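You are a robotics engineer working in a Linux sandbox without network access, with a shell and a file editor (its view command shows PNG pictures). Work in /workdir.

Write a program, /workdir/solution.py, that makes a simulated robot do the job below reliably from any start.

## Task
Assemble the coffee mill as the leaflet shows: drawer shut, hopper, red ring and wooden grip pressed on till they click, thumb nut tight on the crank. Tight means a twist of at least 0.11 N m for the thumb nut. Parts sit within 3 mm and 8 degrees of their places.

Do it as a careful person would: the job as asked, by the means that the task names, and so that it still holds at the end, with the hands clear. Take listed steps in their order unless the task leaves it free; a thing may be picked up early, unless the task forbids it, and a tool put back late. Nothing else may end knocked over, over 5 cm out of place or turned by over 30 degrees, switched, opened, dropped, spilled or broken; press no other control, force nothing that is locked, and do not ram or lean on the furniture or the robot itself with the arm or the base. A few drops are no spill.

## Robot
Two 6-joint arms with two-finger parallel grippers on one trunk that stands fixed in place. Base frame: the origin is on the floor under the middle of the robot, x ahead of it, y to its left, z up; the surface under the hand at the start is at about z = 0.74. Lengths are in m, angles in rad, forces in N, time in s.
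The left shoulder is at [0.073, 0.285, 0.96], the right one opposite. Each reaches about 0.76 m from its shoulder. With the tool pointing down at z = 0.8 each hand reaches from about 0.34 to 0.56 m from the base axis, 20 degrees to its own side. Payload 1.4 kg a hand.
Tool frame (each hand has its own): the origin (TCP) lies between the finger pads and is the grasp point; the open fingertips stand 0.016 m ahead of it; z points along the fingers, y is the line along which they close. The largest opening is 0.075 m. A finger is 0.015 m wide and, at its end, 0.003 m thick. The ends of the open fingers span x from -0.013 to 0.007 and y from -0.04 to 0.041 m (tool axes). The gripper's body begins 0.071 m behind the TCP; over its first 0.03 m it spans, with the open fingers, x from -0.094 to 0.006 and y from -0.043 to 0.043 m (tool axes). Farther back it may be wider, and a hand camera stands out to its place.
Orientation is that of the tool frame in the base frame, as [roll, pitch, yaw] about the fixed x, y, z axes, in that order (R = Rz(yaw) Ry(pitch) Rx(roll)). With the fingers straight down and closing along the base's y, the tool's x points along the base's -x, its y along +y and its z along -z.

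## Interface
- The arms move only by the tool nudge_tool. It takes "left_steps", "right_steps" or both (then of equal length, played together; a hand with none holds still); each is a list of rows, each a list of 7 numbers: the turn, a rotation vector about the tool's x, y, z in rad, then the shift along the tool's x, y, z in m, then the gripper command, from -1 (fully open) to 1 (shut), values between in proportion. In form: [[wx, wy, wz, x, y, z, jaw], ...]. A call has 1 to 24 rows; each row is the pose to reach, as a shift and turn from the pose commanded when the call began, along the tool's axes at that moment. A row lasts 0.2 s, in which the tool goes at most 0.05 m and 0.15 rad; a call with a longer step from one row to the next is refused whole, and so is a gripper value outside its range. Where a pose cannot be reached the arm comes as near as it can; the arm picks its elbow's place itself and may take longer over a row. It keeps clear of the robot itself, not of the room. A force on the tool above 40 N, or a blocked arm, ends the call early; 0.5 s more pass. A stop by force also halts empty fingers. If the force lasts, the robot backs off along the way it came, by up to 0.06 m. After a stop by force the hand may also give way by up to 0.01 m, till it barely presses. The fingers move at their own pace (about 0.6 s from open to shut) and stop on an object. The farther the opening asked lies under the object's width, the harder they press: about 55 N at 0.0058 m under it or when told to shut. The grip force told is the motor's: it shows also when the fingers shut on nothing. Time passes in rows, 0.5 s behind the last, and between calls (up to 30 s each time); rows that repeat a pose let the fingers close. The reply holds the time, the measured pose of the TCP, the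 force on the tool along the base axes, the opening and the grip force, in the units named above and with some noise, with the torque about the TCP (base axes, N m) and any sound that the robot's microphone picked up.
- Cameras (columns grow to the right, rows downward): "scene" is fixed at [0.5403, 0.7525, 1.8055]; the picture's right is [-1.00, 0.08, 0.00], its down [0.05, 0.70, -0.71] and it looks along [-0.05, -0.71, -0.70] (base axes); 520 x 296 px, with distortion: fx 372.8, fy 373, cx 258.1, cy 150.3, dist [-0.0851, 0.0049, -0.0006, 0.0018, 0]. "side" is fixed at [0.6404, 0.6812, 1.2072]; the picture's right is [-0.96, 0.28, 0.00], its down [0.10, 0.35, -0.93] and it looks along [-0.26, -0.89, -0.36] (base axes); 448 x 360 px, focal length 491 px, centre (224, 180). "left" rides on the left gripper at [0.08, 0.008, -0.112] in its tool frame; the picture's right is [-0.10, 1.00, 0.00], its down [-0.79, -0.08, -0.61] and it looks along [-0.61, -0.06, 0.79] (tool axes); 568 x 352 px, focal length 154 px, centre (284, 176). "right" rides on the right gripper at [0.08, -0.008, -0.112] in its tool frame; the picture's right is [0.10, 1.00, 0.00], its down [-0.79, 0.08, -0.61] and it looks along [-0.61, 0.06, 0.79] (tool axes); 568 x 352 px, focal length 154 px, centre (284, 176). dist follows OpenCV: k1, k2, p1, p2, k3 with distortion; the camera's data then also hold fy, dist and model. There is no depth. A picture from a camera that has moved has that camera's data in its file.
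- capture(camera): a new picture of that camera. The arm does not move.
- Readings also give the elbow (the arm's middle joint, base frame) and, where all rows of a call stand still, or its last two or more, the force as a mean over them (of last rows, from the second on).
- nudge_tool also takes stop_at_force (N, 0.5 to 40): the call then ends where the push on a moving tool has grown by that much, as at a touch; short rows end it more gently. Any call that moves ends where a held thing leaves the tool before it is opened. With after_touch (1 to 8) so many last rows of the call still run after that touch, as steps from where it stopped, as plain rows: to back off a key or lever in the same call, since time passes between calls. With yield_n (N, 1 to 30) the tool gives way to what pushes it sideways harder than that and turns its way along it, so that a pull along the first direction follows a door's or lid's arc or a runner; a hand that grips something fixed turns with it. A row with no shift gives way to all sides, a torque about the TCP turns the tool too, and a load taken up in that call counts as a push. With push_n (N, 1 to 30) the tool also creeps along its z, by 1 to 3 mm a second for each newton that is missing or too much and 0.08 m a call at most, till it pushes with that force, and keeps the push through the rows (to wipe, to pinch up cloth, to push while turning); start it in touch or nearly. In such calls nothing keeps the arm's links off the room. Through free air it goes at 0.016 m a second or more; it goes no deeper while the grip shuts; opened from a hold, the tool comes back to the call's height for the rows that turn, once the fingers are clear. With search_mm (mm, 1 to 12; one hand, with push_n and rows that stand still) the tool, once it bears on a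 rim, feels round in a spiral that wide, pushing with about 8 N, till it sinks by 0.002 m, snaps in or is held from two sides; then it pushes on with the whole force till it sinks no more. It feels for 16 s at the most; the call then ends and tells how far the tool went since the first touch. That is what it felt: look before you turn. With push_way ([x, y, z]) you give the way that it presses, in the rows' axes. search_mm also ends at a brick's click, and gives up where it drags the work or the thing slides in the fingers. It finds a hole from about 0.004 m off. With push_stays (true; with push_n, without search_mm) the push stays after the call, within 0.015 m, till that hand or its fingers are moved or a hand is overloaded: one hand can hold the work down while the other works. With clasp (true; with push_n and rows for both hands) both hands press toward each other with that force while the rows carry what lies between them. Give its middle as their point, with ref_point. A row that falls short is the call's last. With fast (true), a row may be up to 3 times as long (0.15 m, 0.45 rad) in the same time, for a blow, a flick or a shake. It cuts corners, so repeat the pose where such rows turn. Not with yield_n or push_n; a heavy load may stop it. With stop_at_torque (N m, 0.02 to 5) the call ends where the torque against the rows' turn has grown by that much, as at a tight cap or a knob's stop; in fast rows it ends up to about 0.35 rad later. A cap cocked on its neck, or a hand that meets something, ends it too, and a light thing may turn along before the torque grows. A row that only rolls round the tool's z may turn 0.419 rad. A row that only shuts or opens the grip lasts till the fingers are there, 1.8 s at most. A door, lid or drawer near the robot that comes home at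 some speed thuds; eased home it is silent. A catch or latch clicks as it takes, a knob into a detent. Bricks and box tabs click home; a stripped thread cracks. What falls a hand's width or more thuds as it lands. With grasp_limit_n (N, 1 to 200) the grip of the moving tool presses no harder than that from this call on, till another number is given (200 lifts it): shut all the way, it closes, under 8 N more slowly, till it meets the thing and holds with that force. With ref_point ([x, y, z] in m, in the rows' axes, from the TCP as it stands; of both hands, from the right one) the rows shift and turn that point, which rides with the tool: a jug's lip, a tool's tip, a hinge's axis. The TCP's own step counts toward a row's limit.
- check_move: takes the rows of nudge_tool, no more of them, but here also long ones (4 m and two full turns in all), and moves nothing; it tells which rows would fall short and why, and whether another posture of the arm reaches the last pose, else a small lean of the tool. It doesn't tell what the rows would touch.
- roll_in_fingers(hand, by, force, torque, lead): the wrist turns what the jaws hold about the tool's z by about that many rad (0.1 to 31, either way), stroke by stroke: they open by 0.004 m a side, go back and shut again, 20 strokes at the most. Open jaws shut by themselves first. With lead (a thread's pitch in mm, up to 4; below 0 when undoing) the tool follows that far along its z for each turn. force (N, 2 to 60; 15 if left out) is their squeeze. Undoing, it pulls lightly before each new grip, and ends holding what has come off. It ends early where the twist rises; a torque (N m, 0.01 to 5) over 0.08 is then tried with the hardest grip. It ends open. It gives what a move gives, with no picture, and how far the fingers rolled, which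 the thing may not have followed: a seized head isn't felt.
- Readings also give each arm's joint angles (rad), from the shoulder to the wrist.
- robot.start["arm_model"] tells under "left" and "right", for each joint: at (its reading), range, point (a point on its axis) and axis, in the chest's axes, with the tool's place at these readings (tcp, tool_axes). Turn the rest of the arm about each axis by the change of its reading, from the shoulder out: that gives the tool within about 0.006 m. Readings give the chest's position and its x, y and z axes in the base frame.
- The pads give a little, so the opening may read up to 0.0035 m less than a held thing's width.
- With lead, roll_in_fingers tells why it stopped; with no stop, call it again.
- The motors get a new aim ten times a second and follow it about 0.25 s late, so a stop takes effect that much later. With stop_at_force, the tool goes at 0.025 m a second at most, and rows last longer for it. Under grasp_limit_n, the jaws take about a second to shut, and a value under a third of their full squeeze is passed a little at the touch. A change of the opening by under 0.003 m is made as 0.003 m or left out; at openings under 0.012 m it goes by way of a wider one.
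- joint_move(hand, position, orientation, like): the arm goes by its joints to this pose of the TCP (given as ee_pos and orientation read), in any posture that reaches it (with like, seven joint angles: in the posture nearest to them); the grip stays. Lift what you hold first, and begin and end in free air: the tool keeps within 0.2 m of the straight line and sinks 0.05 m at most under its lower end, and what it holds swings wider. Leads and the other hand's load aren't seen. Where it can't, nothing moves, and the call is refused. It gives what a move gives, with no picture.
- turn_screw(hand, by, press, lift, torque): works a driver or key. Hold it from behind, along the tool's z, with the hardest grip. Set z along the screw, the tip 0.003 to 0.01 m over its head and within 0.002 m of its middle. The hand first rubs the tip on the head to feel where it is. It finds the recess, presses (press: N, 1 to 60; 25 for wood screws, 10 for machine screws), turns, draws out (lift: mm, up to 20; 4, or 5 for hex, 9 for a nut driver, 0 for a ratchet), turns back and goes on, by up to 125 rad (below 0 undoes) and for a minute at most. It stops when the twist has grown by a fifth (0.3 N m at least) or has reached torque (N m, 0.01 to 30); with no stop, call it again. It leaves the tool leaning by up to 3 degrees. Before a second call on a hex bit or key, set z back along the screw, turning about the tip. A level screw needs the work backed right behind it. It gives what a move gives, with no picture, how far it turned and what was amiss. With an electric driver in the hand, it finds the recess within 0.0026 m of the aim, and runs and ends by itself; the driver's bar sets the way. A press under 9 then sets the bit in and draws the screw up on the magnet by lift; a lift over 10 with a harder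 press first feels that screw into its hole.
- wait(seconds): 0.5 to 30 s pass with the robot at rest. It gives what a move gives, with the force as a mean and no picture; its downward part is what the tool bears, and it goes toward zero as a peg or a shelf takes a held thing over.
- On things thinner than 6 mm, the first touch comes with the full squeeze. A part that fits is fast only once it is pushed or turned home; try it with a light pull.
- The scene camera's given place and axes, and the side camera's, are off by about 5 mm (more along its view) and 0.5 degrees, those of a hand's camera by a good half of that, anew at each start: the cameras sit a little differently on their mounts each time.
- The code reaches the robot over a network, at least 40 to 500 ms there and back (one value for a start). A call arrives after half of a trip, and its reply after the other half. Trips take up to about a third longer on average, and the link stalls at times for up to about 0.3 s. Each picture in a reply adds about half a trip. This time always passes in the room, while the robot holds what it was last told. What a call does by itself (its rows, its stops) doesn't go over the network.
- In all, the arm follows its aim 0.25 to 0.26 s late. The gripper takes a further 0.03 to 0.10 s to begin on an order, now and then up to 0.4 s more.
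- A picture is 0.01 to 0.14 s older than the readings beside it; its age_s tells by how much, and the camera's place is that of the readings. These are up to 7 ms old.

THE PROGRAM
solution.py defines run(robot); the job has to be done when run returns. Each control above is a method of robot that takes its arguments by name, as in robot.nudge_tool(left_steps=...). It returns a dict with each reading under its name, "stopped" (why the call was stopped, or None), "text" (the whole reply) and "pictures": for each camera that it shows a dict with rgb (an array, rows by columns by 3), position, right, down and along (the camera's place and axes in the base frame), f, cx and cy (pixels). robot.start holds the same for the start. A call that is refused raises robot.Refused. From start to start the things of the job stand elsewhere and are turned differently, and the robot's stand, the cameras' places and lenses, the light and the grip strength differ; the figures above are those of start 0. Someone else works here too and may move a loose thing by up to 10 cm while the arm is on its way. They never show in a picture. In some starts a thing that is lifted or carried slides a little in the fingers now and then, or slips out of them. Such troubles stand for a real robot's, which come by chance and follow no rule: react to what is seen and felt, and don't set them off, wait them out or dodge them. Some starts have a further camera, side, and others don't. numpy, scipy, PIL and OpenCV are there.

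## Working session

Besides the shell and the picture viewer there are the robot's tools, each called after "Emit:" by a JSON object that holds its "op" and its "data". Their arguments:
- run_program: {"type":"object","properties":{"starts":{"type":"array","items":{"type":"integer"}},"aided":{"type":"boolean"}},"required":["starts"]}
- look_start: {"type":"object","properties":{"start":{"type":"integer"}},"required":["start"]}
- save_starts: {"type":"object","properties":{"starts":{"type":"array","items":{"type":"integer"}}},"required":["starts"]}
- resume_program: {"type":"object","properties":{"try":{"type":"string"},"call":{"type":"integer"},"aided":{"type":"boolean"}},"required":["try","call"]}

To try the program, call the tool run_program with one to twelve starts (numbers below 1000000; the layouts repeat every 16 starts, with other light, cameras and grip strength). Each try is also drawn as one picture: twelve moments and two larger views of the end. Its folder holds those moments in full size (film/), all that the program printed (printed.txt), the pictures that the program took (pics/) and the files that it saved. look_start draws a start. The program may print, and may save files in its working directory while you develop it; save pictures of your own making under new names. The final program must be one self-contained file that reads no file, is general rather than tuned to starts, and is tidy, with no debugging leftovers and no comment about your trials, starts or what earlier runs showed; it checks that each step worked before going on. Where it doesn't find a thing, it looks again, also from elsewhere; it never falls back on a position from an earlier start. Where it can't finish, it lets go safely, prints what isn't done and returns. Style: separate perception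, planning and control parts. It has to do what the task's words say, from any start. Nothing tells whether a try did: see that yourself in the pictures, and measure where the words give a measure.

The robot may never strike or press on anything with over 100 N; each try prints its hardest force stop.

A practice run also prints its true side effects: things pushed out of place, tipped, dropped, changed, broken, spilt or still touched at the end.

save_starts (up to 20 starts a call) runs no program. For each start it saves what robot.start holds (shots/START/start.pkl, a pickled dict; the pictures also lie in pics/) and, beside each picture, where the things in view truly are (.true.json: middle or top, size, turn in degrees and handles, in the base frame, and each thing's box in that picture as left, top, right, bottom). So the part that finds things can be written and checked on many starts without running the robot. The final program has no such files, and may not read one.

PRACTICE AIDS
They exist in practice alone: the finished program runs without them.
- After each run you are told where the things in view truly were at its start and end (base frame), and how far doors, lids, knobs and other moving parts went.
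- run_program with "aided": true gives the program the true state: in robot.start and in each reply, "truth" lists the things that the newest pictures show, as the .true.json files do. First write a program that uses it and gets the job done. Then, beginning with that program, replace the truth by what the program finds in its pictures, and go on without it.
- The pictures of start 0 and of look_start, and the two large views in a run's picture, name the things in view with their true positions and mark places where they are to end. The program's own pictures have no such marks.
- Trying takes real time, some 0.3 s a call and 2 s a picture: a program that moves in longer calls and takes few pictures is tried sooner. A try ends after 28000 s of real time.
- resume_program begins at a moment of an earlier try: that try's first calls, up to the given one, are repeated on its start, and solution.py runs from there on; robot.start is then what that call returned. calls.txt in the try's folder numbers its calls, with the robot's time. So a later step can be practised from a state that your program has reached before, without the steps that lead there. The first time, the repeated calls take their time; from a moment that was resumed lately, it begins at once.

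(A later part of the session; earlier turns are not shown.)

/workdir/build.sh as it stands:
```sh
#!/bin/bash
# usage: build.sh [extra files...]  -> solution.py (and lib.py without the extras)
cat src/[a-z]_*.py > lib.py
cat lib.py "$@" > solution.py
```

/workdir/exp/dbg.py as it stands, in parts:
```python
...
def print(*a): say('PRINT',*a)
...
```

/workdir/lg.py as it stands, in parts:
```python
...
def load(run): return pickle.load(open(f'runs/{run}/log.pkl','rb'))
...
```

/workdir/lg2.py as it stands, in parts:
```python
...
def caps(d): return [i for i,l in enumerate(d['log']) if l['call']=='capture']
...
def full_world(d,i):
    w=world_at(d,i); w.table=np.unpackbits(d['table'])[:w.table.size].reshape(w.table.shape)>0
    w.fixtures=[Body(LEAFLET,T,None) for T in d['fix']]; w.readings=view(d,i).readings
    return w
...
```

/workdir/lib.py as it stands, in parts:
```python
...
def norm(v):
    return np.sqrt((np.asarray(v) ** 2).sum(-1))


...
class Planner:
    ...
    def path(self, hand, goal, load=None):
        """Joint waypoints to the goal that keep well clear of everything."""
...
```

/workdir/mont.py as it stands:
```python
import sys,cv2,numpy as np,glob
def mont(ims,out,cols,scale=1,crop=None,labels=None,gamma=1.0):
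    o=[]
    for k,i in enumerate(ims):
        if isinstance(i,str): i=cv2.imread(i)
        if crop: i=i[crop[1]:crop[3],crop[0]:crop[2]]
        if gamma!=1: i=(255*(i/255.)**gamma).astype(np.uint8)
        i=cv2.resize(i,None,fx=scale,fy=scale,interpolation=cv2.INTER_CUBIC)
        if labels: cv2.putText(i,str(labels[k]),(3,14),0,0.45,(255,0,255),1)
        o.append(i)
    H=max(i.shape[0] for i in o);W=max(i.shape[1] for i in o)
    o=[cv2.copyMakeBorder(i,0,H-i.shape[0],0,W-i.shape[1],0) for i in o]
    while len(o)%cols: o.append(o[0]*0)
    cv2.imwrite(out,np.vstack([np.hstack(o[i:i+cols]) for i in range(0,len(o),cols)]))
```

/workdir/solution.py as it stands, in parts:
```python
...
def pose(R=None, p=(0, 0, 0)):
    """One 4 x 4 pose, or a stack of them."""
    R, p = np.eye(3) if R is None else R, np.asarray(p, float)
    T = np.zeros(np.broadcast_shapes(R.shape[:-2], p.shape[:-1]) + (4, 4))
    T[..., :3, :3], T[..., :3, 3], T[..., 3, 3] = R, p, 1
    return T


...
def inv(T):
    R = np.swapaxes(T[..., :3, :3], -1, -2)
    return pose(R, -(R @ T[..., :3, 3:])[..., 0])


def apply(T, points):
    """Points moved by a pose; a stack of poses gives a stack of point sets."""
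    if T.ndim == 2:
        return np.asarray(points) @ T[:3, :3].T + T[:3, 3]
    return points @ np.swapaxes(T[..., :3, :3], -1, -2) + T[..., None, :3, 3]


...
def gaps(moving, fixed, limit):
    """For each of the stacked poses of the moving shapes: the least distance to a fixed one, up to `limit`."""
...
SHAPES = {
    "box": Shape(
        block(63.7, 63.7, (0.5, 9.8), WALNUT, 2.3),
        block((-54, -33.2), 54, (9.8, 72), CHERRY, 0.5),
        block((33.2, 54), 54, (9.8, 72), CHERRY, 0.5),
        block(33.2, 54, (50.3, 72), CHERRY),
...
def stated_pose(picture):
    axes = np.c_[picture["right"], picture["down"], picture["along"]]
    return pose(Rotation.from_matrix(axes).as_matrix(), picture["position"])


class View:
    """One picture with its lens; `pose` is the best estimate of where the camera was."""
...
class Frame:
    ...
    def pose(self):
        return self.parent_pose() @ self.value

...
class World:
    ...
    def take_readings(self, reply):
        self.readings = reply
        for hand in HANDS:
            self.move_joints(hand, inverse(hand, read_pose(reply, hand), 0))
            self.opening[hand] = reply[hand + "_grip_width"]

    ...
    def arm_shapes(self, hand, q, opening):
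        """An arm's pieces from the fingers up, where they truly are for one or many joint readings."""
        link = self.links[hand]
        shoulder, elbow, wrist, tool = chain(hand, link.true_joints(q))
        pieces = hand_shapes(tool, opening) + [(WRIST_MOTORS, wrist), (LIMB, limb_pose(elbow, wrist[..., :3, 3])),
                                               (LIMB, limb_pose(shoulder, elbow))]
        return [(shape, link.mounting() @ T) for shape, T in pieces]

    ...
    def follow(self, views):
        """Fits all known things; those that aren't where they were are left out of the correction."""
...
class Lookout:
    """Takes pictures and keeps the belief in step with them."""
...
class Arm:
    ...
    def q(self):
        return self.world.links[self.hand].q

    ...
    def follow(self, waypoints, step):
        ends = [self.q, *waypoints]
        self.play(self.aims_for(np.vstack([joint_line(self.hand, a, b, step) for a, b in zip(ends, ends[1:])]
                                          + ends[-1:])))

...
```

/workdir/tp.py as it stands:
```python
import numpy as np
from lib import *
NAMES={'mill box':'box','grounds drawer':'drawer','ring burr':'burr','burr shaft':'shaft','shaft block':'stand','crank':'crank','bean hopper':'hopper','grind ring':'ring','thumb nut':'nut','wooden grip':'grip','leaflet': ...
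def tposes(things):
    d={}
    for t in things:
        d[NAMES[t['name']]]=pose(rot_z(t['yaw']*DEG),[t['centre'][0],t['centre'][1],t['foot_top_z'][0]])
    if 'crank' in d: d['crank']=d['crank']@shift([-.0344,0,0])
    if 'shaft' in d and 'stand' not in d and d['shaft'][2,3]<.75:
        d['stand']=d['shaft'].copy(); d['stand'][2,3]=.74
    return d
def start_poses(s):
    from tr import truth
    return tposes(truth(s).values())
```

Emit:
{"op": "run_program", "data": {"starts": [100,101,102,104,105,106,107,108,109,110,111,115]}}

```text
start 100: the program ran to its end; ended at 1880 s after 849 calls; force stops 0; side effects: none; picture: runs/055_start100/film.png
truly, at the start (base frame, m): mill box middle [0.53, -0.003, 0.788], turned -88.0 degrees; grounds drawer middle [0.447, 0.186, 0.762], turned 98.0 degrees; ring burr middle [0.46, 0.307, 0.75], turned -115.0 degrees; burr shaft middle [0.614, 0.134, 0.807], turned -106.0 degrees; crank middle [0.44, -0.232, 0.752], turned 106.0 degrees; bean hopper middle [0.577, -0.263, 0.77], turned 98.0 degrees; grind ring middle [0.354, -0.082, 0.747], turned 65.0 degrees; thumb nut middle [0.745, -0.33, 0.749], turned -114.0 degrees; wooden grip middle [0.417, 0.023, 0.758], turned 68.0 degrees; shaft block middle [0.614, 0.134, 0.751], turned -106.0 degrees
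truly, at the end (base frame, m): mill box middle [0.327, 0.023, 0.788], turned -179.0 degrees; grounds drawer middle [0.326, 0.043, 0.772], turned -179.0 degrees; ring burr middle [0.327, 0.022, 0.834], turned -180.0 degrees; burr shaft middle [0.327, 0.022, 0.86], turned -180.0 degrees; crank middle [0.292, 0.022, 0.912], turned -179.0 degrees; bean hopper middle [0.327, 0.023, 0.855], turned -172.0 degrees; grind ring middle [0.326, 0.023, 0.893], turned -20.0 degrees; thumb nut middle [0.326, 0.023, 0.92], turned -7.0 degrees; wooden grip middle [0.257, 0.021, 0.927], turned -52.0 degrees; shaft block middle [0.613, 0.136, 0.751], turned -106.0 degrees
Setback in trying to shut the drawer: stopped in row 9 (left hand): the held thing left the tool; the commanded pose is now the measured one
Setback in trying to fit the ring: stopped in row 2 (right hand): the arm was blocked (hand on something outside); the commanded pose is now the measured one
Setback in trying to fit the ring: stopped in row 2 (right hand): the arm was blocked (hand on something outside); the commanded pose is now the measured one
Setback in trying to fit the ring: stopped in row 2 (right hand): the arm was blocked (hand on something outside); the commanded pose is now the measured one
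Setback in trying to fit the ring: stopped in row 2 (right hand): the arm was blocked (hand on something outside); the commanded pose is now the measured one
Setback in trying to fit the crank: stopped in row 10 (right hand): the held thing left the tool; the commanded pose is now the measured one
Setback in trying to tighten the nut: stopped in row 5 (right hand): the held thing left the tool; the commanded pose is now the measured one
The mill is assembled.

start 101: the program ran to its end; ended at 1456 s after 615 calls; force stops 0; side effects: none; picture: runs/055_start101/film.png
truly, at the start (base frame, m): mill box middle [0.532, 0.043, 0.788], turned -91.0 degrees; grounds drawer middle [0.517, 0.198, 0.762], turned -86.0 degrees; ring burr middle [0.33, -0.008, 0.75], turned 116.0 degrees; burr shaft middle [0.527, 0.306, 0.807], turned -102.0 degrees; crank middle [0.523, -0.221, 0.752], turned 78.0 degrees; bean hopper middle [0.628, -0.089, 0.77], turned 97.0 degrees; grind ring middle [0.642, 0.105, 0.747], turned 147.0 degrees; thumb nut middle [0.38, -0.208, 0.749], turned -2.0 degrees; wooden grip middle [0.415, -0.097, 0.758], turned 103.0 degrees; shaft block middle [0.527, 0.306, 0.751], turned -102.0 degrees
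truly, at the end (base frame, m): mill box middle [0.3, -0.001, 0.788], turned 165.0 degrees; grounds drawer middle [0.305, 0.019, 0.772], turned 165.0 degrees; ring burr middle [0.3, -0.001, 0.834], turned 165.0 degrees; burr shaft middle [0.3, -0.001, 0.86], turned -20.0 degrees; crank middle [0.267, 0.008, 0.912], turned 165.0 degrees; bean hopper middle [0.3, -0.001, 0.855], turned 165.0 degrees; grind ring middle [0.3, -0.001, 0.893], turned -93.0 degrees; thumb nut middle [0.299, -0.001, 0.92], turned -73.0 degrees; wooden grip middle [0.232, 0.017, 0.927], turned -168.0 degrees; shaft block middle [0.527, 0.306, 0.751], turned -102.0 degrees
Setback in trying to fit the burr: the burr isn't as it was
Setback in trying to fit the hopper: the hopper isn't as it was
Setback in trying to fit the ring: the ring isn't where it was
Setback in trying to put the grip on: the crank has turned away
The mill is assembled.

start 102: the program ran to its end; ended at 1290 s after 655 calls; force stops 0; side effects: none; picture: runs/055_start102/film.png
truly, at the start (base frame, m): mill box middle [0.517, -0.078, 0.788], turned -88.0 degrees; grounds drawer middle [0.46, 0.073, 0.762], turned 75.0 degrees; ring burr middle [0.652, 0.258, 0.75], turned -145.0 degrees; burr shaft middle [0.657, 0.11, 0.807], turned -107.0 degrees; crank middle [0.361, -0.063, 0.752], turned -76.0 degrees; bean hopper middle [0.609, -0.22, 0.77], turned 109.0 degrees; grind ring middle [0.323, -0.196, 0.747], turned 166.0 degrees; thumb nut middle [0.483, -0.33, 0.749], turned -76.0 degrees; wooden grip middle [0.563, -0.362, 0.758], turned -155.0 degrees
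truly, at the end (base frame, m): mill box middle [0.309, 0.046, 0.788], turned 120.0 degrees; grounds drawer middle [0.327, 0.055, 0.772], turned 120.0 degrees; ring burr middle [0.31, 0.046, 0.834], turned 118.0 degrees; burr shaft middle [0.309, 0.046, 0.86], turned 118.0 degrees; crank middle [0.291, 0.075, 0.912], turned 120.0 degrees; bean hopper middle [0.309, 0.046, 0.855], turned -61.0 degrees; grind ring middle [0.309, 0.046, 0.893], turned 86.0 degrees; thumb nut middle [0.309, 0.046, 0.919], turned -80.0 degrees; wooden grip middle [0.274, 0.106, 0.928], turned 66.0 degrees; shaft block middle [0.653, 0.111, 0.751], turned -107.0 degrees
Setback in trying to fit the hopper: the hopper isn't as it was
Setback in trying to put the grip on: the grip isn't where it was
The mill is assembled.

start 104: the program ran to its end; ended at 1438 s after 674 calls; force stops 0; side effects: none; picture: runs/055_start104/film.png
truly, at the start (base frame, m): mill box middle [0.637, 0.136, 0.788], turned 117.0 degrees; grounds drawer middle [0.378, 0.17, 0.762], turned -179.0 degrees; ring burr middle [0.417, 0.397, 0.75], turned -132.0 degrees; burr shaft middle [0.67, 0.292, 0.807], turned -82.0 degrees; crank middle [0.379, -0.004, 0.752], turned 103.0 degrees; bean hopper middle [0.515, -0.042, 0.77], turned -45.0 degrees; grind ring middle [0.509, 0.159, 0.747], turned 137.0 degrees; thumb nut middle [0.609, -0.173, 0.749], turned -37.0 degrees; wooden grip middle [0.391, -0.12, 0.758], turned 161.0 degrees; shaft block middle [0.67, 0.292, 0.751], turned -82.0 degrees
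truly, at the end (base frame, m): mill box middle [0.302, -0.004, 0.788], turned 120.0 degrees; grounds drawer middle [0.32, 0.006, 0.772], turned 120.0 degrees; ring burr middle [0.301, -0.003, 0.834], turned 121.0 degrees; burr shaft middle [0.301, -0.004, 0.86], turned -59.0 degrees; bean hopper middle [0.302, -0.004, 0.855], turned -60.0 degrees; grind ring middle [0.301, -0.003, 0.893], turned -163.0 degrees; thumb nut middle [0.301, -0.003, 0.92], turned 180.0 degrees; wooden grip middle [0.265, 0.056, 0.927], turned -124.0 degrees; shaft block middle [0.666, 0.292, 0.751], turned -82.0 degrees
Setback in trying to fit the shaft: the shaft doesn't go home
Setback in trying to fit the crank: the crank isn't where it was
The mill is assembled.

start 105: the program ran to its end; ended at 1509 s after 747 calls; force stops 0; side effects: none; picture: runs/055_start105/film.png
truly, at the start (base frame, m): mill box middle [0.539, 0.009, 0.788], turned 121.0 degrees; grounds drawer middle [0.502, 0.298, 0.762], turned -49.0 degrees; ring burr middle [0.671, 0.034, 0.75], turned 177.0 degrees; burr shaft middle [0.522, 0.175, 0.807], turned -59.0 degrees; crank middle [0.585, -0.373, 0.752], turned -86.0 degrees; bean hopper middle [0.515, -0.228, 0.77], turned -59.0 degrees; grind ring middle [0.348, -0.022, 0.747], turned -157.0 degrees; thumb nut middle [0.537, -0.352, 0.749], turned 48.0 degrees; wooden grip middle [0.334, -0.178, 0.758], turned -51.0 degrees; shaft block middle [0.522, 0.175, 0.751], turned -59.0 degrees
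truly, at the end (base frame, m): mill box middle [0.302, 0.072, 0.788], turned 135.0 degrees; ring burr middle [0.302, 0.072, 0.834], turned 134.0 degrees; burr shaft middle [0.302, 0.072, 0.86], turned -51.0 degrees; crank middle [0.277, 0.096, 0.912], turned 135.0 degrees; bean hopper middle [0.302, 0.072, 0.855], turned -45.0 degrees; grind ring middle [0.301, 0.072, 0.893], turned -129.0 degrees; thumb nut middle [0.301, 0.072, 0.92], turned 179.0 degrees; wooden grip middle [0.252, 0.122, 0.928], turned -171.0 degrees; shaft block middle [0.522, 0.176, 0.751], turned -59.0 degrees
Setback in trying to fit the burr: the hopper isn't where it was
The mill is assembled.

start 106: the program ran to its end; ended at 1270 s after 600 calls; force stops 0; side effects: none; picture: runs/055_start106/film.png
truly, at the start (base frame, m): mill box middle [0.56, -0.125, 0.788], turned -154.0 degrees; grounds drawer middle [0.548, 0.047, 0.762], turned -102.0 degrees; ring burr middle [0.454, 0.274, 0.75], turned 26.0 degrees; burr shaft middle [0.571, 0.18, 0.807], turned -56.0 degrees; crank middle [0.321, -0.292, 0.752], turned -64.0 degrees; bean hopper middle [0.367, -0.149, 0.77], turned -149.0 degrees; grind ring middle [0.427, -0.292, 0.747], turned -83.0 degrees; thumb nut middle [0.493, -0.253, 0.749], turned 135.0 degrees; wooden grip middle [0.598, -0.326, 0.758], turned 41.0 degrees; shaft block middle [0.571, 0.18, 0.751], turned -56.0 degrees
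truly, at the end (base frame, m): mill box middle [0.303, 0.006, 0.788], turned 164.0 degrees; grounds drawer middle [0.308, 0.026, 0.772], turned 164.0 degrees; ring burr middle [0.303, 0.006, 0.834], turned -16.0 degrees; burr shaft middle [0.303, 0.006, 0.86], turned -20.0 degrees; crank middle [0.269, 0.015, 0.912], turned 165.0 degrees; bean hopper middle [0.303, 0.006, 0.855], turned 164.0 degrees; grind ring middle [0.302, 0.006, 0.893], turned 57.0 degrees; thumb nut middle [0.302, 0.006, 0.92], turned 4.0 degrees; wooden grip middle [0.235, 0.024, 0.928], turned -156.0 degrees; shaft block middle [0.572, 0.179, 0.751], turned -56.0 degrees
The mill is assembled.

start 107: the program ran to its end; ended at 1843 s after 739 calls; force stops 0; side effects: none; picture: runs/055_start107/film.png
truly, at the start (base frame, m): mill box middle [0.611, -0.013, 0.788], turned -170.0 degrees; grounds drawer middle [0.356, -0.156, 0.762], turned -95.0 degrees; ring burr middle [0.412, -0.005, 0.75], turned -34.0 degrees; burr shaft middle [0.508, 0.209, 0.807], turned -106.0 degrees; crank middle [0.477, -0.037, 0.752], turned 90.0 degrees; bean hopper middle [0.538, -0.374, 0.77], turned 108.0 degrees; grind ring middle [0.719, -0.283, 0.747], turned 69.0 degrees; thumb nut middle [0.386, -0.245, 0.749], turned 68.0 degrees; wooden grip middle [0.507, -0.215, 0.758], turned -133.0 degrees; shaft block middle [0.508, 0.209, 0.751], turned -106.0 degrees
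truly, at the end (base frame, m): mill box middle [0.299, 0.002, 0.788], turned 164.0 degrees; grounds drawer middle [0.304, 0.021, 0.772], turned 164.0 degrees; ring burr middle [0.3, 0.001, 0.834], turned -13.0 degrees; burr shaft middle [0.298, 0.001, 0.86], turned -18.0 degrees; crank middle [0.265, 0.01, 0.912], turned 164.0 degrees; bean hopper middle [0.299, 0.002, 0.855], turned 164.0 degrees; grind ring middle [0.298, 0.001, 0.893], turned -156.0 degrees; thumb nut middle [0.298, 0.002, 0.92], turned -27.0 degrees; wooden grip middle [0.231, 0.02, 0.928], turned 32.0 degrees; shaft block middle [0.505, 0.207, 0.751], turned -106.0 degrees
Setback in trying to fit the ring: stopped in row 5 (right hand): the held thing left the tool; the commanded pose is now the measured one
Setback in trying to fit the crank: stopped in row 6 (right hand): the held thing left the tool; the commanded pose is now the measured one
The mill is assembled.

start 108: the program ran to its end; ended at 1417 s after 614 calls; force stops 0; side effects: none; picture: runs/055_start108/film.png
truly, at the start (base frame, m): mill box middle [0.53, -0.34, 0.788], turned -60.0 degrees; grounds drawer middle [0.63, 0.026, 0.762], turned 85.0 degrees; ring burr middle [0.509, 0.126, 0.75], turned -28.0 degrees; burr shaft middle [0.621, 0.165, 0.807], turned -88.0 degrees; crank middle [0.325, -0.099, 0.752], turned 2.0 degrees; bean hopper middle [0.491, -0.039, 0.77], turned 78.0 degrees; grind ring middle [0.459, -0.16, 0.747], turned 145.0 degrees; thumb nut middle [0.616, -0.162, 0.749], turned 66.0 degrees; wooden grip middle [0.713, -0.134, 0.758], turned -159.0 degrees
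truly, at the end (base frame, m): mill box middle [0.303, 0.028, 0.788], turned 106.0 degrees; grounds drawer middle [0.323, 0.032, 0.772], turned 106.0 degrees; ring burr middle [0.303, 0.026, 0.834], turned -75.0 degrees; burr shaft middle [0.302, 0.028, 0.86], turned -78.0 degrees; crank middle [0.292, 0.061, 0.912], turned 106.0 degrees; bean hopper middle [0.303, 0.028, 0.855], turned 105.0 degrees; grind ring middle [0.302, 0.028, 0.893], turned -118.0 degrees; thumb nut middle [0.302, 0.028, 0.92], turned -33.0 degrees; wooden grip middle [0.283, 0.095, 0.927], turned 39.0 degrees; shaft block middle [0.616, 0.166, 0.751], turned -88.0 degrees
The mill is assembled.

start 109: the program ran to its end; ended at 1400 s after 689 calls; force stops 0; side effects: none; picture: runs/055_start109/film.png
truly, at the start (base frame, m): mill box middle [0.519, 0.11, 0.788], turned 169.0 degrees; grounds drawer middle [0.34, 0.264, 0.762], turned 46.0 degrees; ring burr middle [0.583, 0.235, 0.75], turned -73.0 degrees; burr shaft middle [0.637, 0.408, 0.807], turned -95.0 degrees; crank middle [0.377, 0.119, 0.752], turned -138.0 degrees; bean hopper middle [0.668, 0.123, 0.77], turned 104.0 degrees; grind ring middle [0.643, -0.056, 0.747], turned -44.0 degrees; thumb nut middle [0.507, -0.069, 0.749], turned -52.0 degrees; wooden grip middle [0.361, 0.035, 0.758], turned -39.0 degrees
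truly, at the end (base frame, m): mill box middle [0.302, -0.05, 0.788], turned 60.0 degrees; grounds drawer middle [0.32, -0.06, 0.772], turned 60.0 degrees; ring burr middle [0.302, -0.05, 0.834], turned -121.0 degrees; burr shaft middle [0.303, -0.05, 0.86], turned 149.0 degrees; crank middle [0.319, -0.02, 0.912], turned 60.0 degrees; bean hopper middle [0.302, -0.05, 0.855], turned 60.0 degrees; grind ring middle [0.303, -0.05, 0.893], turned -113.0 degrees; thumb nut middle [0.303, -0.049, 0.92], turned -80.0 degrees; wooden grip middle [0.337, 0.011, 0.928], turned -129.0 degrees; shaft block middle [0.634, 0.408, 0.751], turned -95.0 degrees
Setback in trying to fit the hopper: the hopper isn't where it was
The mill is assembled.

start 110: the program ran to its end; ended at 1421 s after 650 calls; force stops 0; side effects: none; picture: runs/055_start110/film.png
truly, at the start (base frame, m): mill box middle [0.596, -0.013, 0.788], turned -180.0 degrees; grounds drawer middle [0.491, 0.134, 0.762], turned 5.0 degrees; ring burr middle [0.401, 0.303, 0.75], turned 146.0 degrees; burr shaft middle [0.62, 0.284, 0.807], turned -125.0 degrees; crank middle [0.475, -0.27, 0.752], turned -152.0 degrees; bean hopper middle [0.601, -0.246, 0.77], turned -24.0 degrees; grind ring middle [0.371, 0.029, 0.747], turned -140.0 degrees; thumb nut middle [0.362, -0.15, 0.749], turned 11.0 degrees; wooden grip middle [0.45, 0.035, 0.758], turned -107.0 degrees
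truly, at the end (base frame, m): mill box middle [0.297, 0.015, 0.788], turned 163.0 degrees; grounds drawer middle [0.303, 0.035, 0.772], turned 163.0 degrees; ring burr middle [0.297, 0.015, 0.834], turned 163.0 degrees; burr shaft middle [0.297, 0.015, 0.86], turned 160.0 degrees; crank middle [0.264, 0.025, 0.912], turned 163.0 degrees; bean hopper middle [0.297, 0.015, 0.855], turned -17.0 degrees; grind ring middle [0.297, 0.015, 0.893], turned 118.0 degrees; thumb nut middle [0.297, 0.015, 0.919], turned 75.0 degrees; wooden grip middle [0.23, 0.035, 0.928], turned -153.0 degrees; shaft block middle [0.619, 0.283, 0.751], turned -125.0 degrees
Setback in trying to stand the box ready: the grip isn't where it was
The mill is assembled.

start 111: the program ran to its end; ended at 1455 s after 716 calls; force stops 0; side effects: none; picture: runs/055_start111/film.png
truly, at the start (base frame, m): mill box middle [0.603, -0.235, 0.788], turned -147.0 degrees; grounds drawer middle [0.463, -0.074, 0.762], turned -53.0 degrees; ring burr middle [0.688, -0.012, 0.75], turned -86.0 degrees; burr shaft middle [0.745, -0.158, 0.807], turned -166.0 degrees; crank middle [0.447, -0.521, 0.752], turned 153.0 degrees; bean hopper middle [0.431, -0.291, 0.77], turned -158.0 degrees; grind ring middle [0.351, -0.154, 0.747], turned -19.0 degrees; thumb nut middle [0.388, -0.393, 0.749], turned -16.0 degrees; wooden grip middle [0.563, -0.357, 0.758], turned 13.0 degrees
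truly, at the end (base frame, m): mill box middle [0.308, -0.02, 0.788], turned 165.0 degrees; grounds drawer middle [0.313, 0.0, 0.772], turned 165.0 degrees; ring burr middle [0.308, -0.019, 0.834], turned -16.0 degrees; burr shaft middle [0.308, -0.02, 0.86], turned 165.0 degrees; crank middle [0.275, -0.012, 0.912], turned 165.0 degrees; bean hopper middle [0.308, -0.02, 0.855], turned 165.0 degrees; grind ring middle [0.307, -0.02, 0.893], turned -66.0 degrees; thumb nut middle [0.307, -0.02, 0.92], turned 63.0 degrees; wooden grip middle [0.24, -0.002, 0.928], turned 178.0 degrees
The mill is assembled.

start 115: the program ran to its end; ended at 1378 s after 655 calls; force stops 0; side effects: none; picture: runs/055_start115/film.png
truly, at the start (base frame, m): mill box middle [0.625, 0.231, 0.788], turned 75.0 degrees; grounds drawer middle [0.351, 0.198, 0.762], turned -172.0 degrees; ring burr middle [0.456, 0.451, 0.75], turned 19.0 degrees; burr shaft middle [0.583, 0.477, 0.807], turned -115.0 degrees; crank middle [0.377, 0.06, 0.752], turned 30.0 degrees; bean hopper middle [0.759, -0.063, 0.77], turned 65.0 degrees; grind ring middle [0.525, 0.369, 0.747], turned -7.0 degrees; thumb nut middle [0.537, -0.051, 0.749], turned -166.0 degrees; wooden grip middle [0.513, -0.191, 0.758], turned -34.0 degrees; shaft block middle [0.583, 0.477, 0.751], turned -115.0 degrees
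truly, at the end (base frame, m): mill box middle [0.303, -0.05, 0.788], turned 45.0 degrees; grounds drawer middle [0.317, -0.064, 0.772], turned 45.0 degrees; ring burr middle [0.303, -0.051, 0.834], turned -135.0 degrees; burr shaft middle [0.303, -0.05, 0.86], turned -137.0 degrees; crank middle [0.327, -0.025, 0.912], turned 45.0 degrees; bean hopper middle [0.303, -0.05, 0.855], turned -135.0 degrees; grind ring middle [0.303, -0.05, 0.893], turned -24.0 degrees; thumb nut middle [0.304, -0.049, 0.92], turned -1.0 degrees; wooden grip middle [0.352, 0.001, 0.928], turned -35.0 degrees; shaft block middle [0.581, 0.476, 0.751], turned -115.0 degrees
The mill is assembled.
```

```bash
cd /workdir; cmp solution.py v/final_055.py && echo same; head -3 runs/055_start100/calls.txt | cut -c1-200; grep -n -i "block\|left the tool" runs/055_start100/calls.txt | cut -c1-220; ls runs/055_start100/pics | wc -l
```

```text
same
1 2.6 s nudge_tool
2 4.8 s nudge_tool
3 6.7 s nudge_tool
370
```

View /workdir/runs/055_start100/film.png

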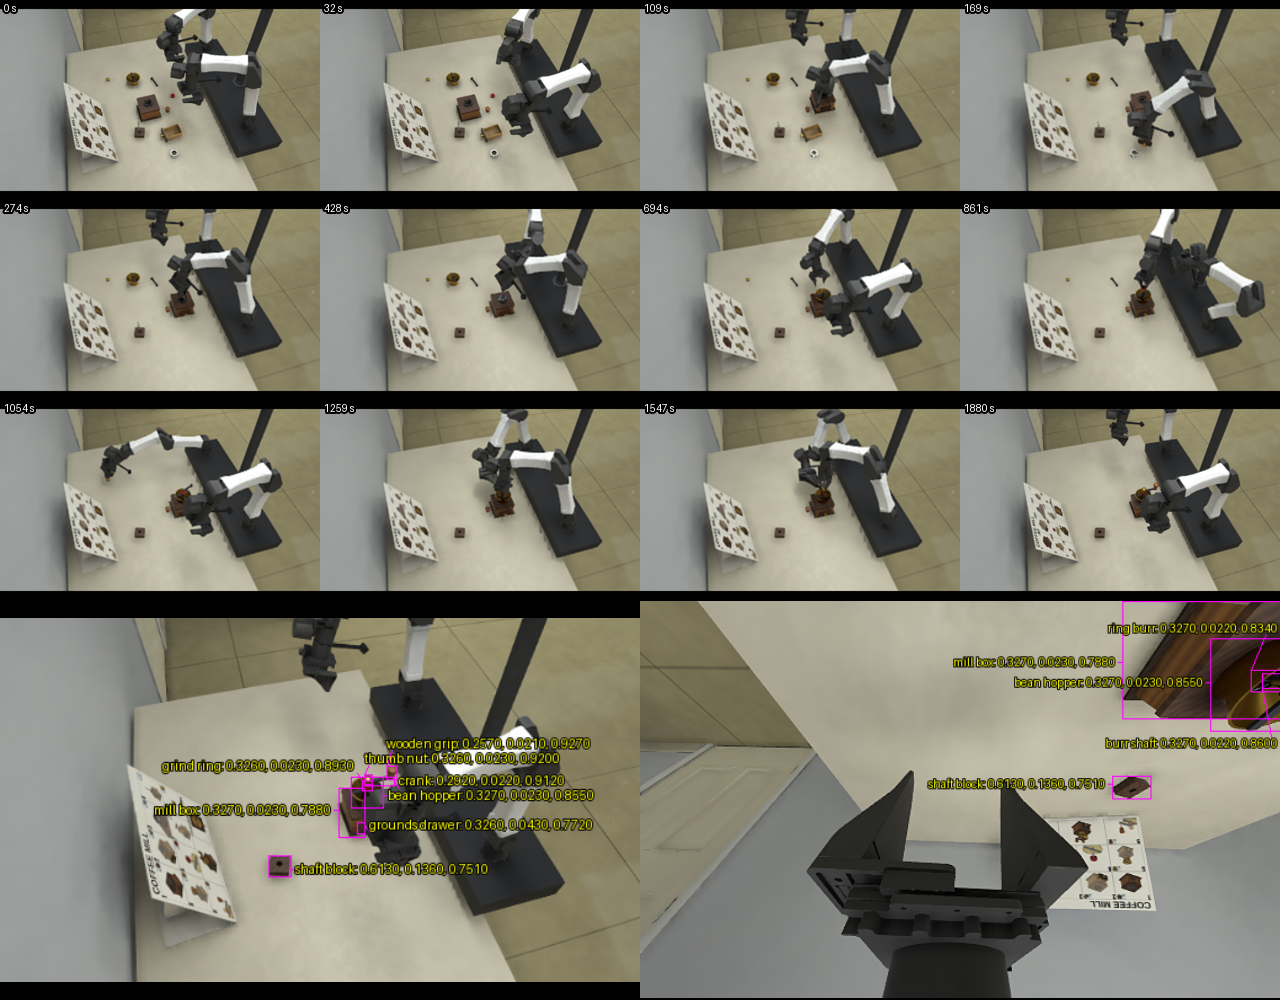

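View /workdir/runs/055_start105/film.png

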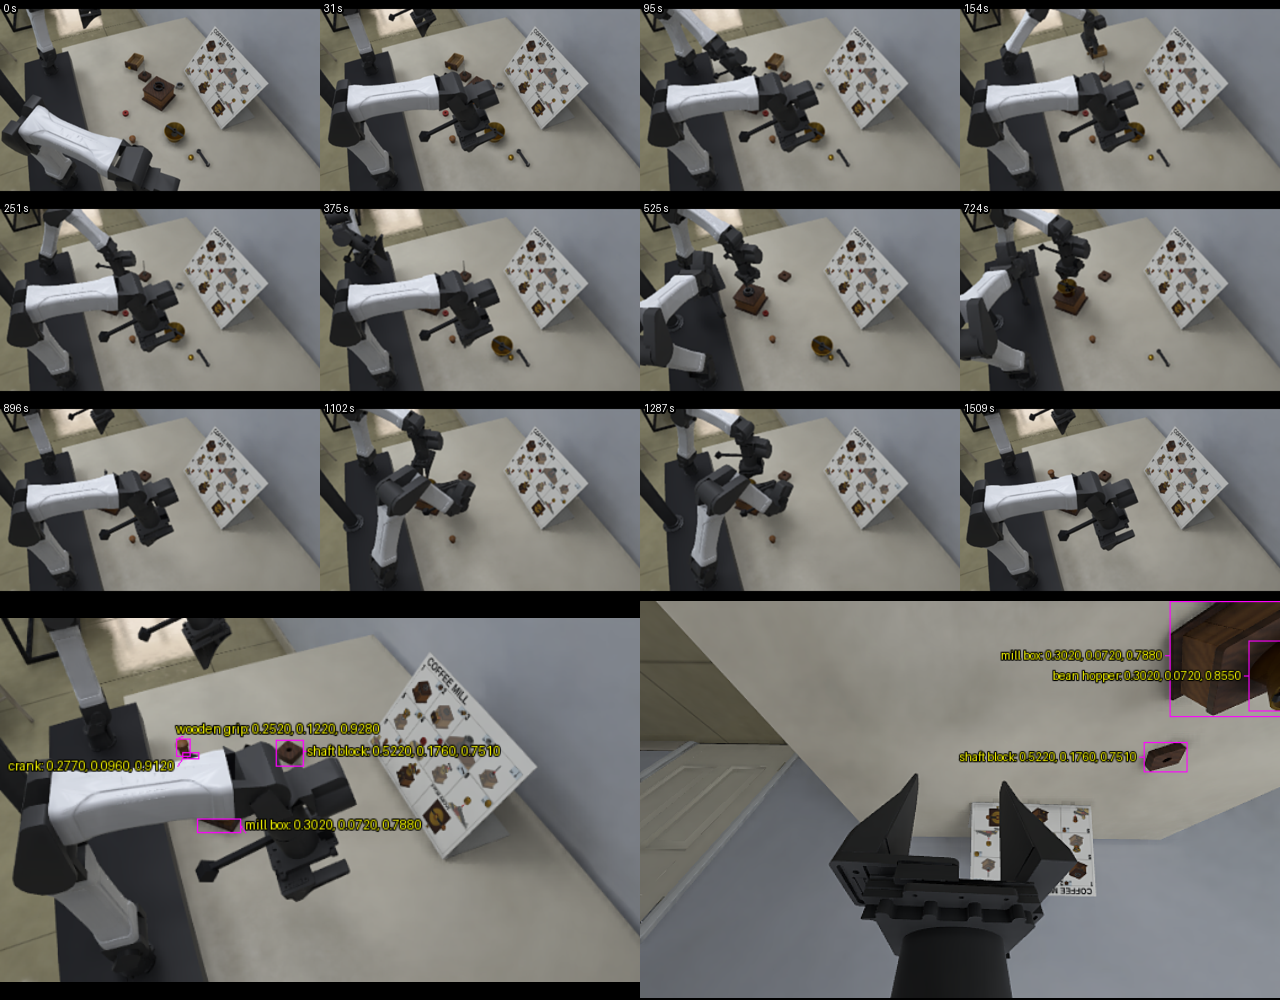

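```bash
cd /workdir && cat pm.py; awk '$2>640 && $2<900' runs/055_start100/calls.txt | awk '{printf "%s:%d%s ",$1,$2,substr($4,1,1)}'; echo; python - <<'EOF'
import glob,json,os
for run,lo,hi in (('055_start100',640,900),('055_start105',1330,1600)):
    o=[]
    for f in sorted(glob.glob(f'runs/{run}/pics/*.json')):
        j=json.load(open(f)); 
        n=os.path.basename(f)[:-5]
        o.append(n)
    print(run,len(o),list(j.keys()),o[-12:])
EOF
```

```text
import sys,glob
from mont import mont
run,out,cols,scale=sys.argv[1],sys.argv[2],int(sys.argv[3]),float(sys.argv[4])
fs=[]
for a in sys.argv[5:]:
    fs.append(sorted(glob.glob(f'runs/{run}/pics/{int(a[:-1]):03d}_{ {"l":"left","r":"right","s":"scene","d":"side"}[a[-1]] }.png'))[0])
mont(fs,out,cols,scale,labels=sys.argv[5:])
287:646n 288:647n 289:651n 290:652n 291:654n 292:656n 293:656c 294:661n 295:662n 296:663c 297:667n 298:670n 299:674n 300:678n 301:684n 302:686n 303:689n 304:691n 305:693n 306:695n 307:695c 308:699n 309:701n 310:701c 311:705n 312:709n 313:713n 314:717n 315:723n 316:724n 317:728n 318:729n 319:732n 320:733n 321:734c 322:738n 323:739n 324:739c 325:743n 326:747n 327:751n 328:754n 329:757n 330:759n 331:760n 332:764n 333:768n 334:768c 335:774n 336:780n 337:781n 338:781c 339:782c 340:786n 341:790n 342:794n 343:797n 344:801n 345:801c 346:802c 347:806n 348:810n 349:813n 350:817n 351:821n 352:821c 353:821c 354:825n 355:829n 356:833n 357:837n 358:840n 359:841c 360:841c 361:845n 362:849n 363:853n 364:856n 365:860n 366:863n 367:865n 368:867n 369:870n 370:872n 371:878n 372:879n 373:881n 374:882n 375:884n 376:885n 377:887n 378:888n 379:890n 380:892n 381:892c 382:893c 383:899n 
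055_start100 185 ['position', 'right', 'down', 'along', 'f', 'cx', 'cy', 'age_s'] ['868_left', '869_right', '874_left', '875_right', '889_left', '890_right', '894_left', '895_right', '899_left', '900_right', '906_left', '907_right']
055_start105 170 ['position', 'right', 'down', 'along', 'f', 'cx', 'cy', 'age_s'] ['763_left', '764_right', '770_left', '771_right', '784_left', '785_right', '789_left', '790_right', '795_left', '796_right', '801_left', '802_right']
```

```bash
cd /workdir && ls runs/055_start100/pics | grep png | sed 's/.png//' | awk -F_ '$1>=285 && $1<=400' | tr '\n' ' '; echo; python - <<'EOF'
import glob,json,os,numpy as np,cv2
from mont import mont
# 105: the left camera's pictures that face the drawer's front
b=np.array([.302,.072,.77]); front=np.array([np.sin(np.radians(135)),-np.cos(np.radians(135)),0]); best=[]
for f in sorted(glob.glob('runs/055_start105/pics/*.json')):
    j=json.load(open(f)); p=np.array(j['position']); d=b+.06*front-p; n=np.linalg.norm(d)
    best.append((int(os.path.basename(f)[:3]),os.path.basename(f)[4],round(float(-d@front/n),2),round(float(d@j['along']/n),2),round(n,2)))
print([x for x in best if x[0]>250 and x[2]>.25 and x[3]>.6][-14:])
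EOF
```

```text
298_left 299_right 304_right 307_right 319_right 323_right 335_right 338_right 350_right 353_right 365_right 368_right 378_right 383_right 384_left 390_right 391_left 398_right 399_left 
[]
```

```bash
cd /workdir && python pm.py 055_start100 v/a.png 3 0.75 298l 299r 304r 307r 319r 323r 335r 338r 350r 353r 365r 368r; python - <<'EOF'
import glob,json,os,numpy as np,cv2
from mont import mont
b=np.array([.302,.072,.77]); front=np.array([np.sin(np.radians(135)),-np.cos(np.radians(135)),0]); best=[]
for f in sorted(glob.glob('runs/055_start105/pics/*.json')):
    j=json.load(open(f)); p=np.array(j['position']); d=b+.06*front-p; n=np.linalg.norm(d)
    best.append((int(os.path.basename(f)[:3]),os.path.basename(f)[4],round(float(-d@front/n),2),round(float(d@j['along']/n),2),round(float(n),2)))
print(sorted([x for x in best if x[0]>150 and x[3]>.5],key=lambda x:-x[2])[:12]); print(sorted([x for x in best if x[0]>700 and x[3]>.5],key=lambda x:-x[2])[:4])
EOF
```

```text
[(425, 'l', 0.21, 0.66, 0.4), (427, 'l', 0.21, 0.66, 0.4), (435, 'l', 0.21, 0.66, 0.4), (439, 'l', 0.21, 0.66, 0.4), (446, 'l', 0.21, 0.66, 0.4), (490, 'l', 0.21, 0.65, 0.4), (770, 'l', 0.2, 0.66, 0.4), (795, 'l', -0.08, 0.82, 0.28), (263, 'l', -0.13, 0.78, 0.29), (266, 'l', -0.14, 0.78, 0.28), (283, 'l', -0.14, 0.79, 0.27), (269, 'l', -0.15, 0.79, 0.26)]
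[(770, 'l', 0.2, 0.66, 0.4), (795, 'l', -0.08, 0.82, 0.28), (712, 'l', -0.25, 0.88, 0.29), (784, 'l', -0.43, 0.98, 0.35)]
```

View /workdir/v/a.png

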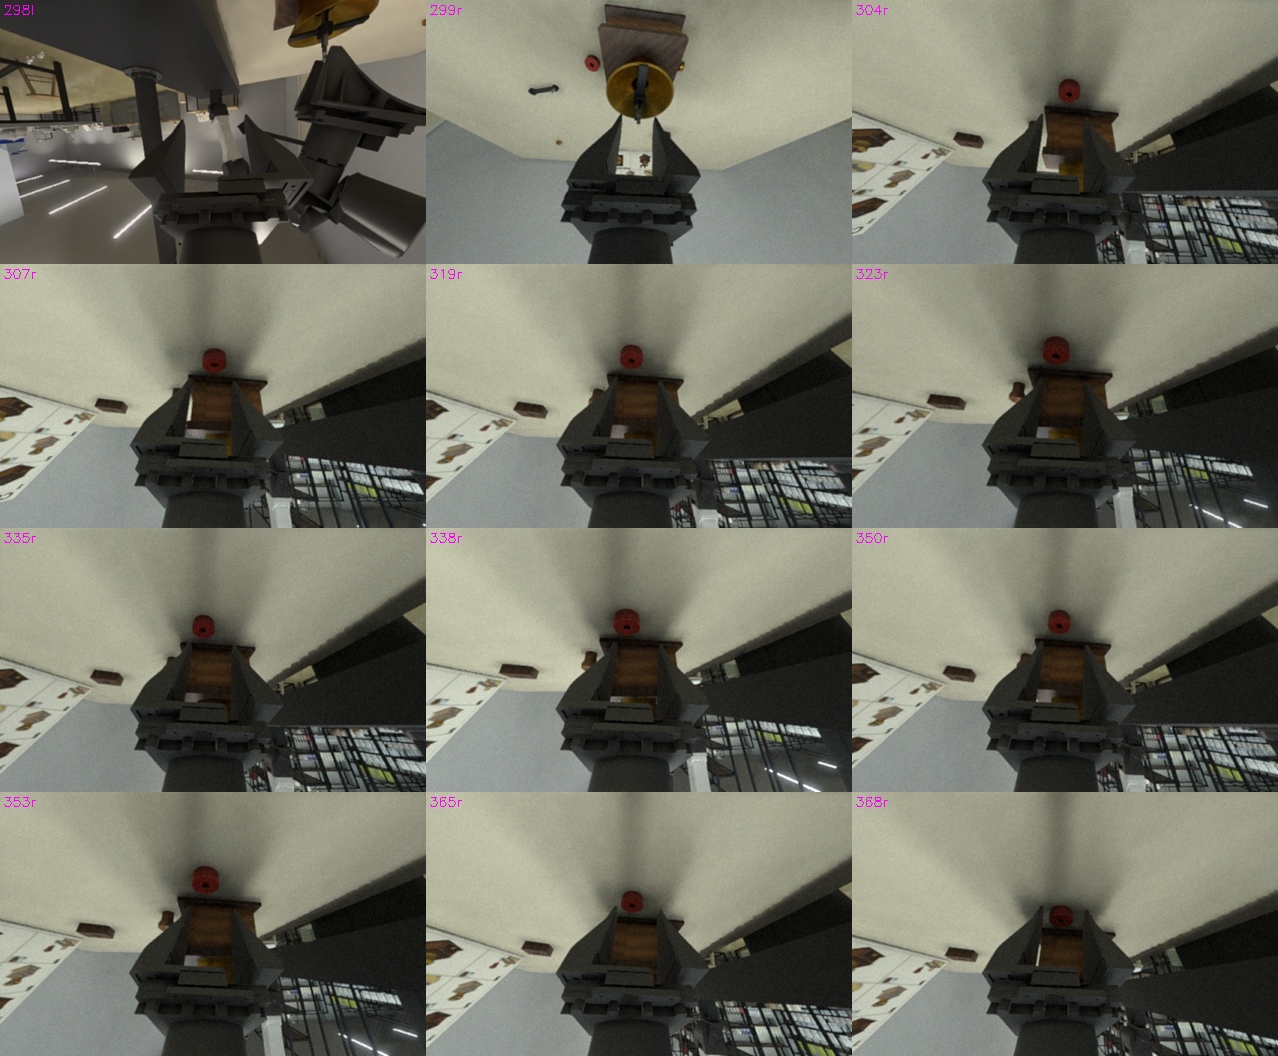

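```bash
cd /workdir && python pm.py 055_start105 v/b.png 2 1.2 770l 795l && echo 'STOP_AT="fit the crank"' > exp/x15.py && ./build.sh exp/dbg.py exp/x15.py
```

```text
(no output)
```

View /workdir/v/b.png

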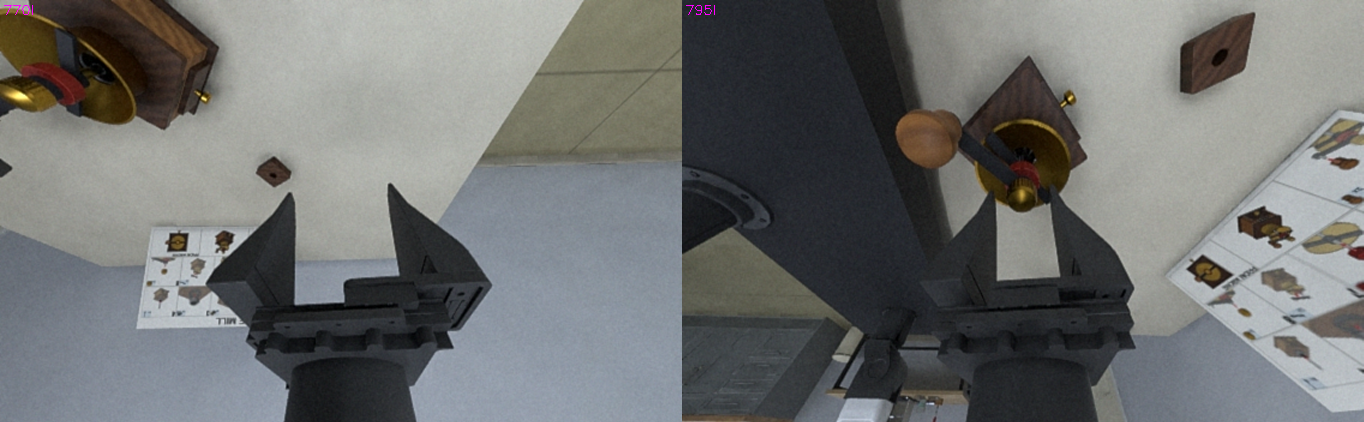

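Emit:
{"op": "run_program", "data": {"starts": [100], "aided": true}}

```text
start 100: the program ran to its end; ended at 664 s after 306 calls; force stops 0; side effects: none; picture: runs/056_start100/film.png
truly, at the start (base frame, m): mill box middle [0.53, -0.003, 0.788], turned -88.0 degrees; grounds drawer middle [0.447, 0.186, 0.762], turned 98.0 degrees; ring burr middle [0.46, 0.307, 0.75], turned -115.0 degrees; burr shaft middle [0.614, 0.134, 0.807], turned -106.0 degrees; crank middle [0.44, -0.232, 0.752], turned 106.0 degrees; bean hopper middle [0.577, -0.263, 0.77], turned 98.0 degrees; grind ring middle [0.354, -0.082, 0.747], turned 65.0 degrees; thumb nut middle [0.745, -0.33, 0.749], turned -114.0 degrees; wooden grip middle [0.417, 0.023, 0.758], turned 68.0 degrees; shaft block middle [0.614, 0.134, 0.751], turned -106.0 degrees
truly, at the end (base frame, m): mill box middle [0.326, 0.024, 0.788], turned -180.0 degrees; grounds drawer middle [0.326, 0.044, 0.772], turned -180.0 degrees; ring burr middle [0.327, 0.023, 0.834], turned 179.0 degrees; burr shaft middle [0.327, 0.024, 0.86], turned -149.0 degrees; crank middle [0.44, -0.232, 0.752], turned 106.0 degrees; bean hopper middle [0.326, 0.024, 0.855], turned -180.0 degrees; grind ring middle [0.327, 0.024, 0.893], turned 16.0 degrees; thumb nut middle [0.745, -0.33, 0.749], turned -114.0 degrees; wooden grip middle [0.417, 0.023, 0.758], turned 68.0 degrees; shaft block middle [0.612, 0.135, 0.751], turned -106.0 degrees
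```

```bash
cd /workdir && cp v/final_055.py solution.py && grep -A4 "PICK ring" runs/056_start100/out.txt | cut -c1-150; grep -h "PICK ring" runs/0[2-5]*_start{4,20,36,52,68,84}/out.txt 2>/dev/null | cut -c1-120; cat > t53.py <<'EOF'
from lg2 import *
import json
np.set_printoptions(precision=1,suppress=True)
d=load('056_start100'); i=max(k for k in caps(d) if k<d['marks']['fit the ring']['call']); w=full_world(d,i)
L=Lookout(None,w)
def pic(n):
    j=json.load(open(f'runs/055_start100/pics/{n:03d}_right.json')); j={k:np.array(v) if isinstance(v,list) else v for k,v in j.items()}
    j['rgb']=cv2.imread(f'runs/055_start100/pics/{n:03d}_right.png')[...,::-1].copy(); return j
ims=[]
for n in (304,307,319,323,335,338,350,353,365,368):
    p=pic(n); T=stated_pose(p)@inv(w.mounts['right']); r=dict(w.readings)
    r['right_ee_pos']=T[:3,3]; r['right_orientation']=Rotation.from_matrix(T[:3,:3]).as_euler('xyz'); r['right_grip_width']=.05
    v=View('right',p,r); w.take_readings(r); m=w.follow([v])
    tool=w.tool('right'); sh=w.arm_shapes('right',w.links['right'].q[None],.05)
    out=[]
    for nm,(s,P) in zip(('fL','fR','palm','cam','wrist'),sh):
        for th in ('box','hopper','shaft'):
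            g=gaps([(s,P)],[(SHAPES[th],w.pose(th))],.03)[0]
            if g<.012: out.append('%s-%s %.1f'%(nm,th,g*1e3))
    rim=apply(w.pose('hopper'),np.array([[.0458*np.cos(a),.0458*np.sin(a),.052] for a in np.arange(0,6.28,.05)])); rl=apply(inv(tool),rim)*1e3
    print(n,'tcp-ring',(tool[:3,3]-w.pose('ring')[:3,3])*1e3,'tilt %.0f'%np.degrees(np.arctan2(-tool[2,0],-tool[2,2])),'q',w.links['right'].q*57.3,out,'rim in tool',rl[rl[:,0].argmax()],'hopper %.2f'%m.get('hopper',-1))
EOF
python t53.py
```

```text
254 PICK ring right cost 0.9 tilt 24 width 29 from [350.5 -81.6] goal [323.   24.6 886.3] yaw -46
267   lifted w 29.0 ring e-t [-4.1 -0.9  0.6] yaw 0 tilt 0/0 foot 39
291   aligned [-0.4  0.5  0.5] ring e-t [-3.3  1.1  0.5] yaw 0 tilt 0/1 foot 188 box e-t [-3.   0.8  0.5] y
295   inserted left 1.4 ring e-t [-3.5  1.5  0.4] yaw 0 tilt 0/1 foot 147
300    >> heard: snap
267 PICK ring left cost 0.8 tilt 6 width 29 from [352.9 -80.2] goal [303.2  30.2 885.1] yaw -31
234 PICK ring left cost 0.9 tilt 6 width 29 from [354.3 -83.4] goal [322.7  24.7 885.8] yaw 73
248 PICK ring right cost 0.9 tilt 6 width 29 from [350.2 -81.1] goal [304.3  26.  885.3] yaw 74
270 PICK ring left cost 0.8 tilt 12 width 29 from [349.  -79.6] goal [301.2  24.7 886. ] yaw 59
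377 PICK ring left cost 0.9 tilt 12 width 29 from [351.2 -84.9] goal [304.2  22.2 885.5] yaw 48
437 PICK ring left cost 0.0 tilt 12 width 29 from [301.8  25.2] goal [304.3  22.4 885.6] yaw 47
251 PICK ring right cost 1.0 tilt 24 width 29 from [350.5 -80. ] goal [303.2  23.9 885.6] yaw -60
304 tcp-ring [ 4.3 -1.5 64.9] tilt 25 q [ 32.9  22.9 119.1  20.2  68.2 -54.5] [] rim in tool [-84.5  29.9 -40.2] hopper 0.83
307 tcp-ring [ 1.4  3.6 46.2] tilt 28 q [ 32.1  25.7 121.7  14.2  64.2 -54.8] ['fR-hopper 3.3'] rim in tool [-91.2  30.5 -52.6] hopper 0.88
319 tcp-ring [-10.    2.   56.2] tilt 23 q [ 35.   24.  119.9  20.2  69.1 -53.3] ['fL-hopper 11.8', 'fR-hopper 5.5'] rim in tool [-83.4  16.5 -51.3] hopper 0.66
323 tcp-ring [-11.2  15.5  47.3] tilt 31 q [ 33.   26.1 121.8  14.5  60.7 -55.5] ['fL-hopper 10.4', 'fR-hopper 3.5', 'palm-hopper 11.3'] rim in tool [-83.1  16.3 -52.9] hopper 0.61
335 tcp-ring [-12.2  -4.7  53.7] tilt 22 q [ 34.5  23.7 121.1  19.6  70.  -52.8] ['fR-hopper 4.7'] rim in tool [-89.5  17.3 -52.5] hopper 0.37
338 tcp-ring [-14.    9.7  41.9] tilt 30 q [ 32.5  26.8 122.   15.1  60.7 -56.1] ['fL-hopper 11.4', 'fR-hopper 1.8', 'palm-hopper 8.9'] rim in tool [-90.1  14.8 -55.6] hopper 0.87
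350 tcp-ring [-7.9  0.9 55.9] tilt 23 q [ 34.6  23.9 120.2  19.6  69.5 -53.1] ['fR-hopper 6.7'] rim in tool [-84.5  20.4 -51.3] hopper 0.53
353 tcp-ring [-9.4 14.6 46.6] tilt 31 q [ 32.7  26.3 121.4  14.8  60.8 -55.7] ['fL-hopper 11.3', 'fR-hopper 4.0'] rim in tool [-84.   18.  -53.2] hopper 0.58
365 tcp-ring [ -8.1 -11.8  42.1] tilt 20 q [ 34.3  25.1 121.8  17.7  72.  -52.4] ['fR-hopper 5.9', 'palm-hopper 3.8'] rim in tool [-98.1  21.6 -64. ] hopper 0.17
368 tcp-ring [ -3.2 -12.4  17.7] tilt 22 q [ 33.   29.3 123.   11.7  70.3 -53.7] [] rim in tool [-109.4   25.9  -83.8] hopper -1.00
```

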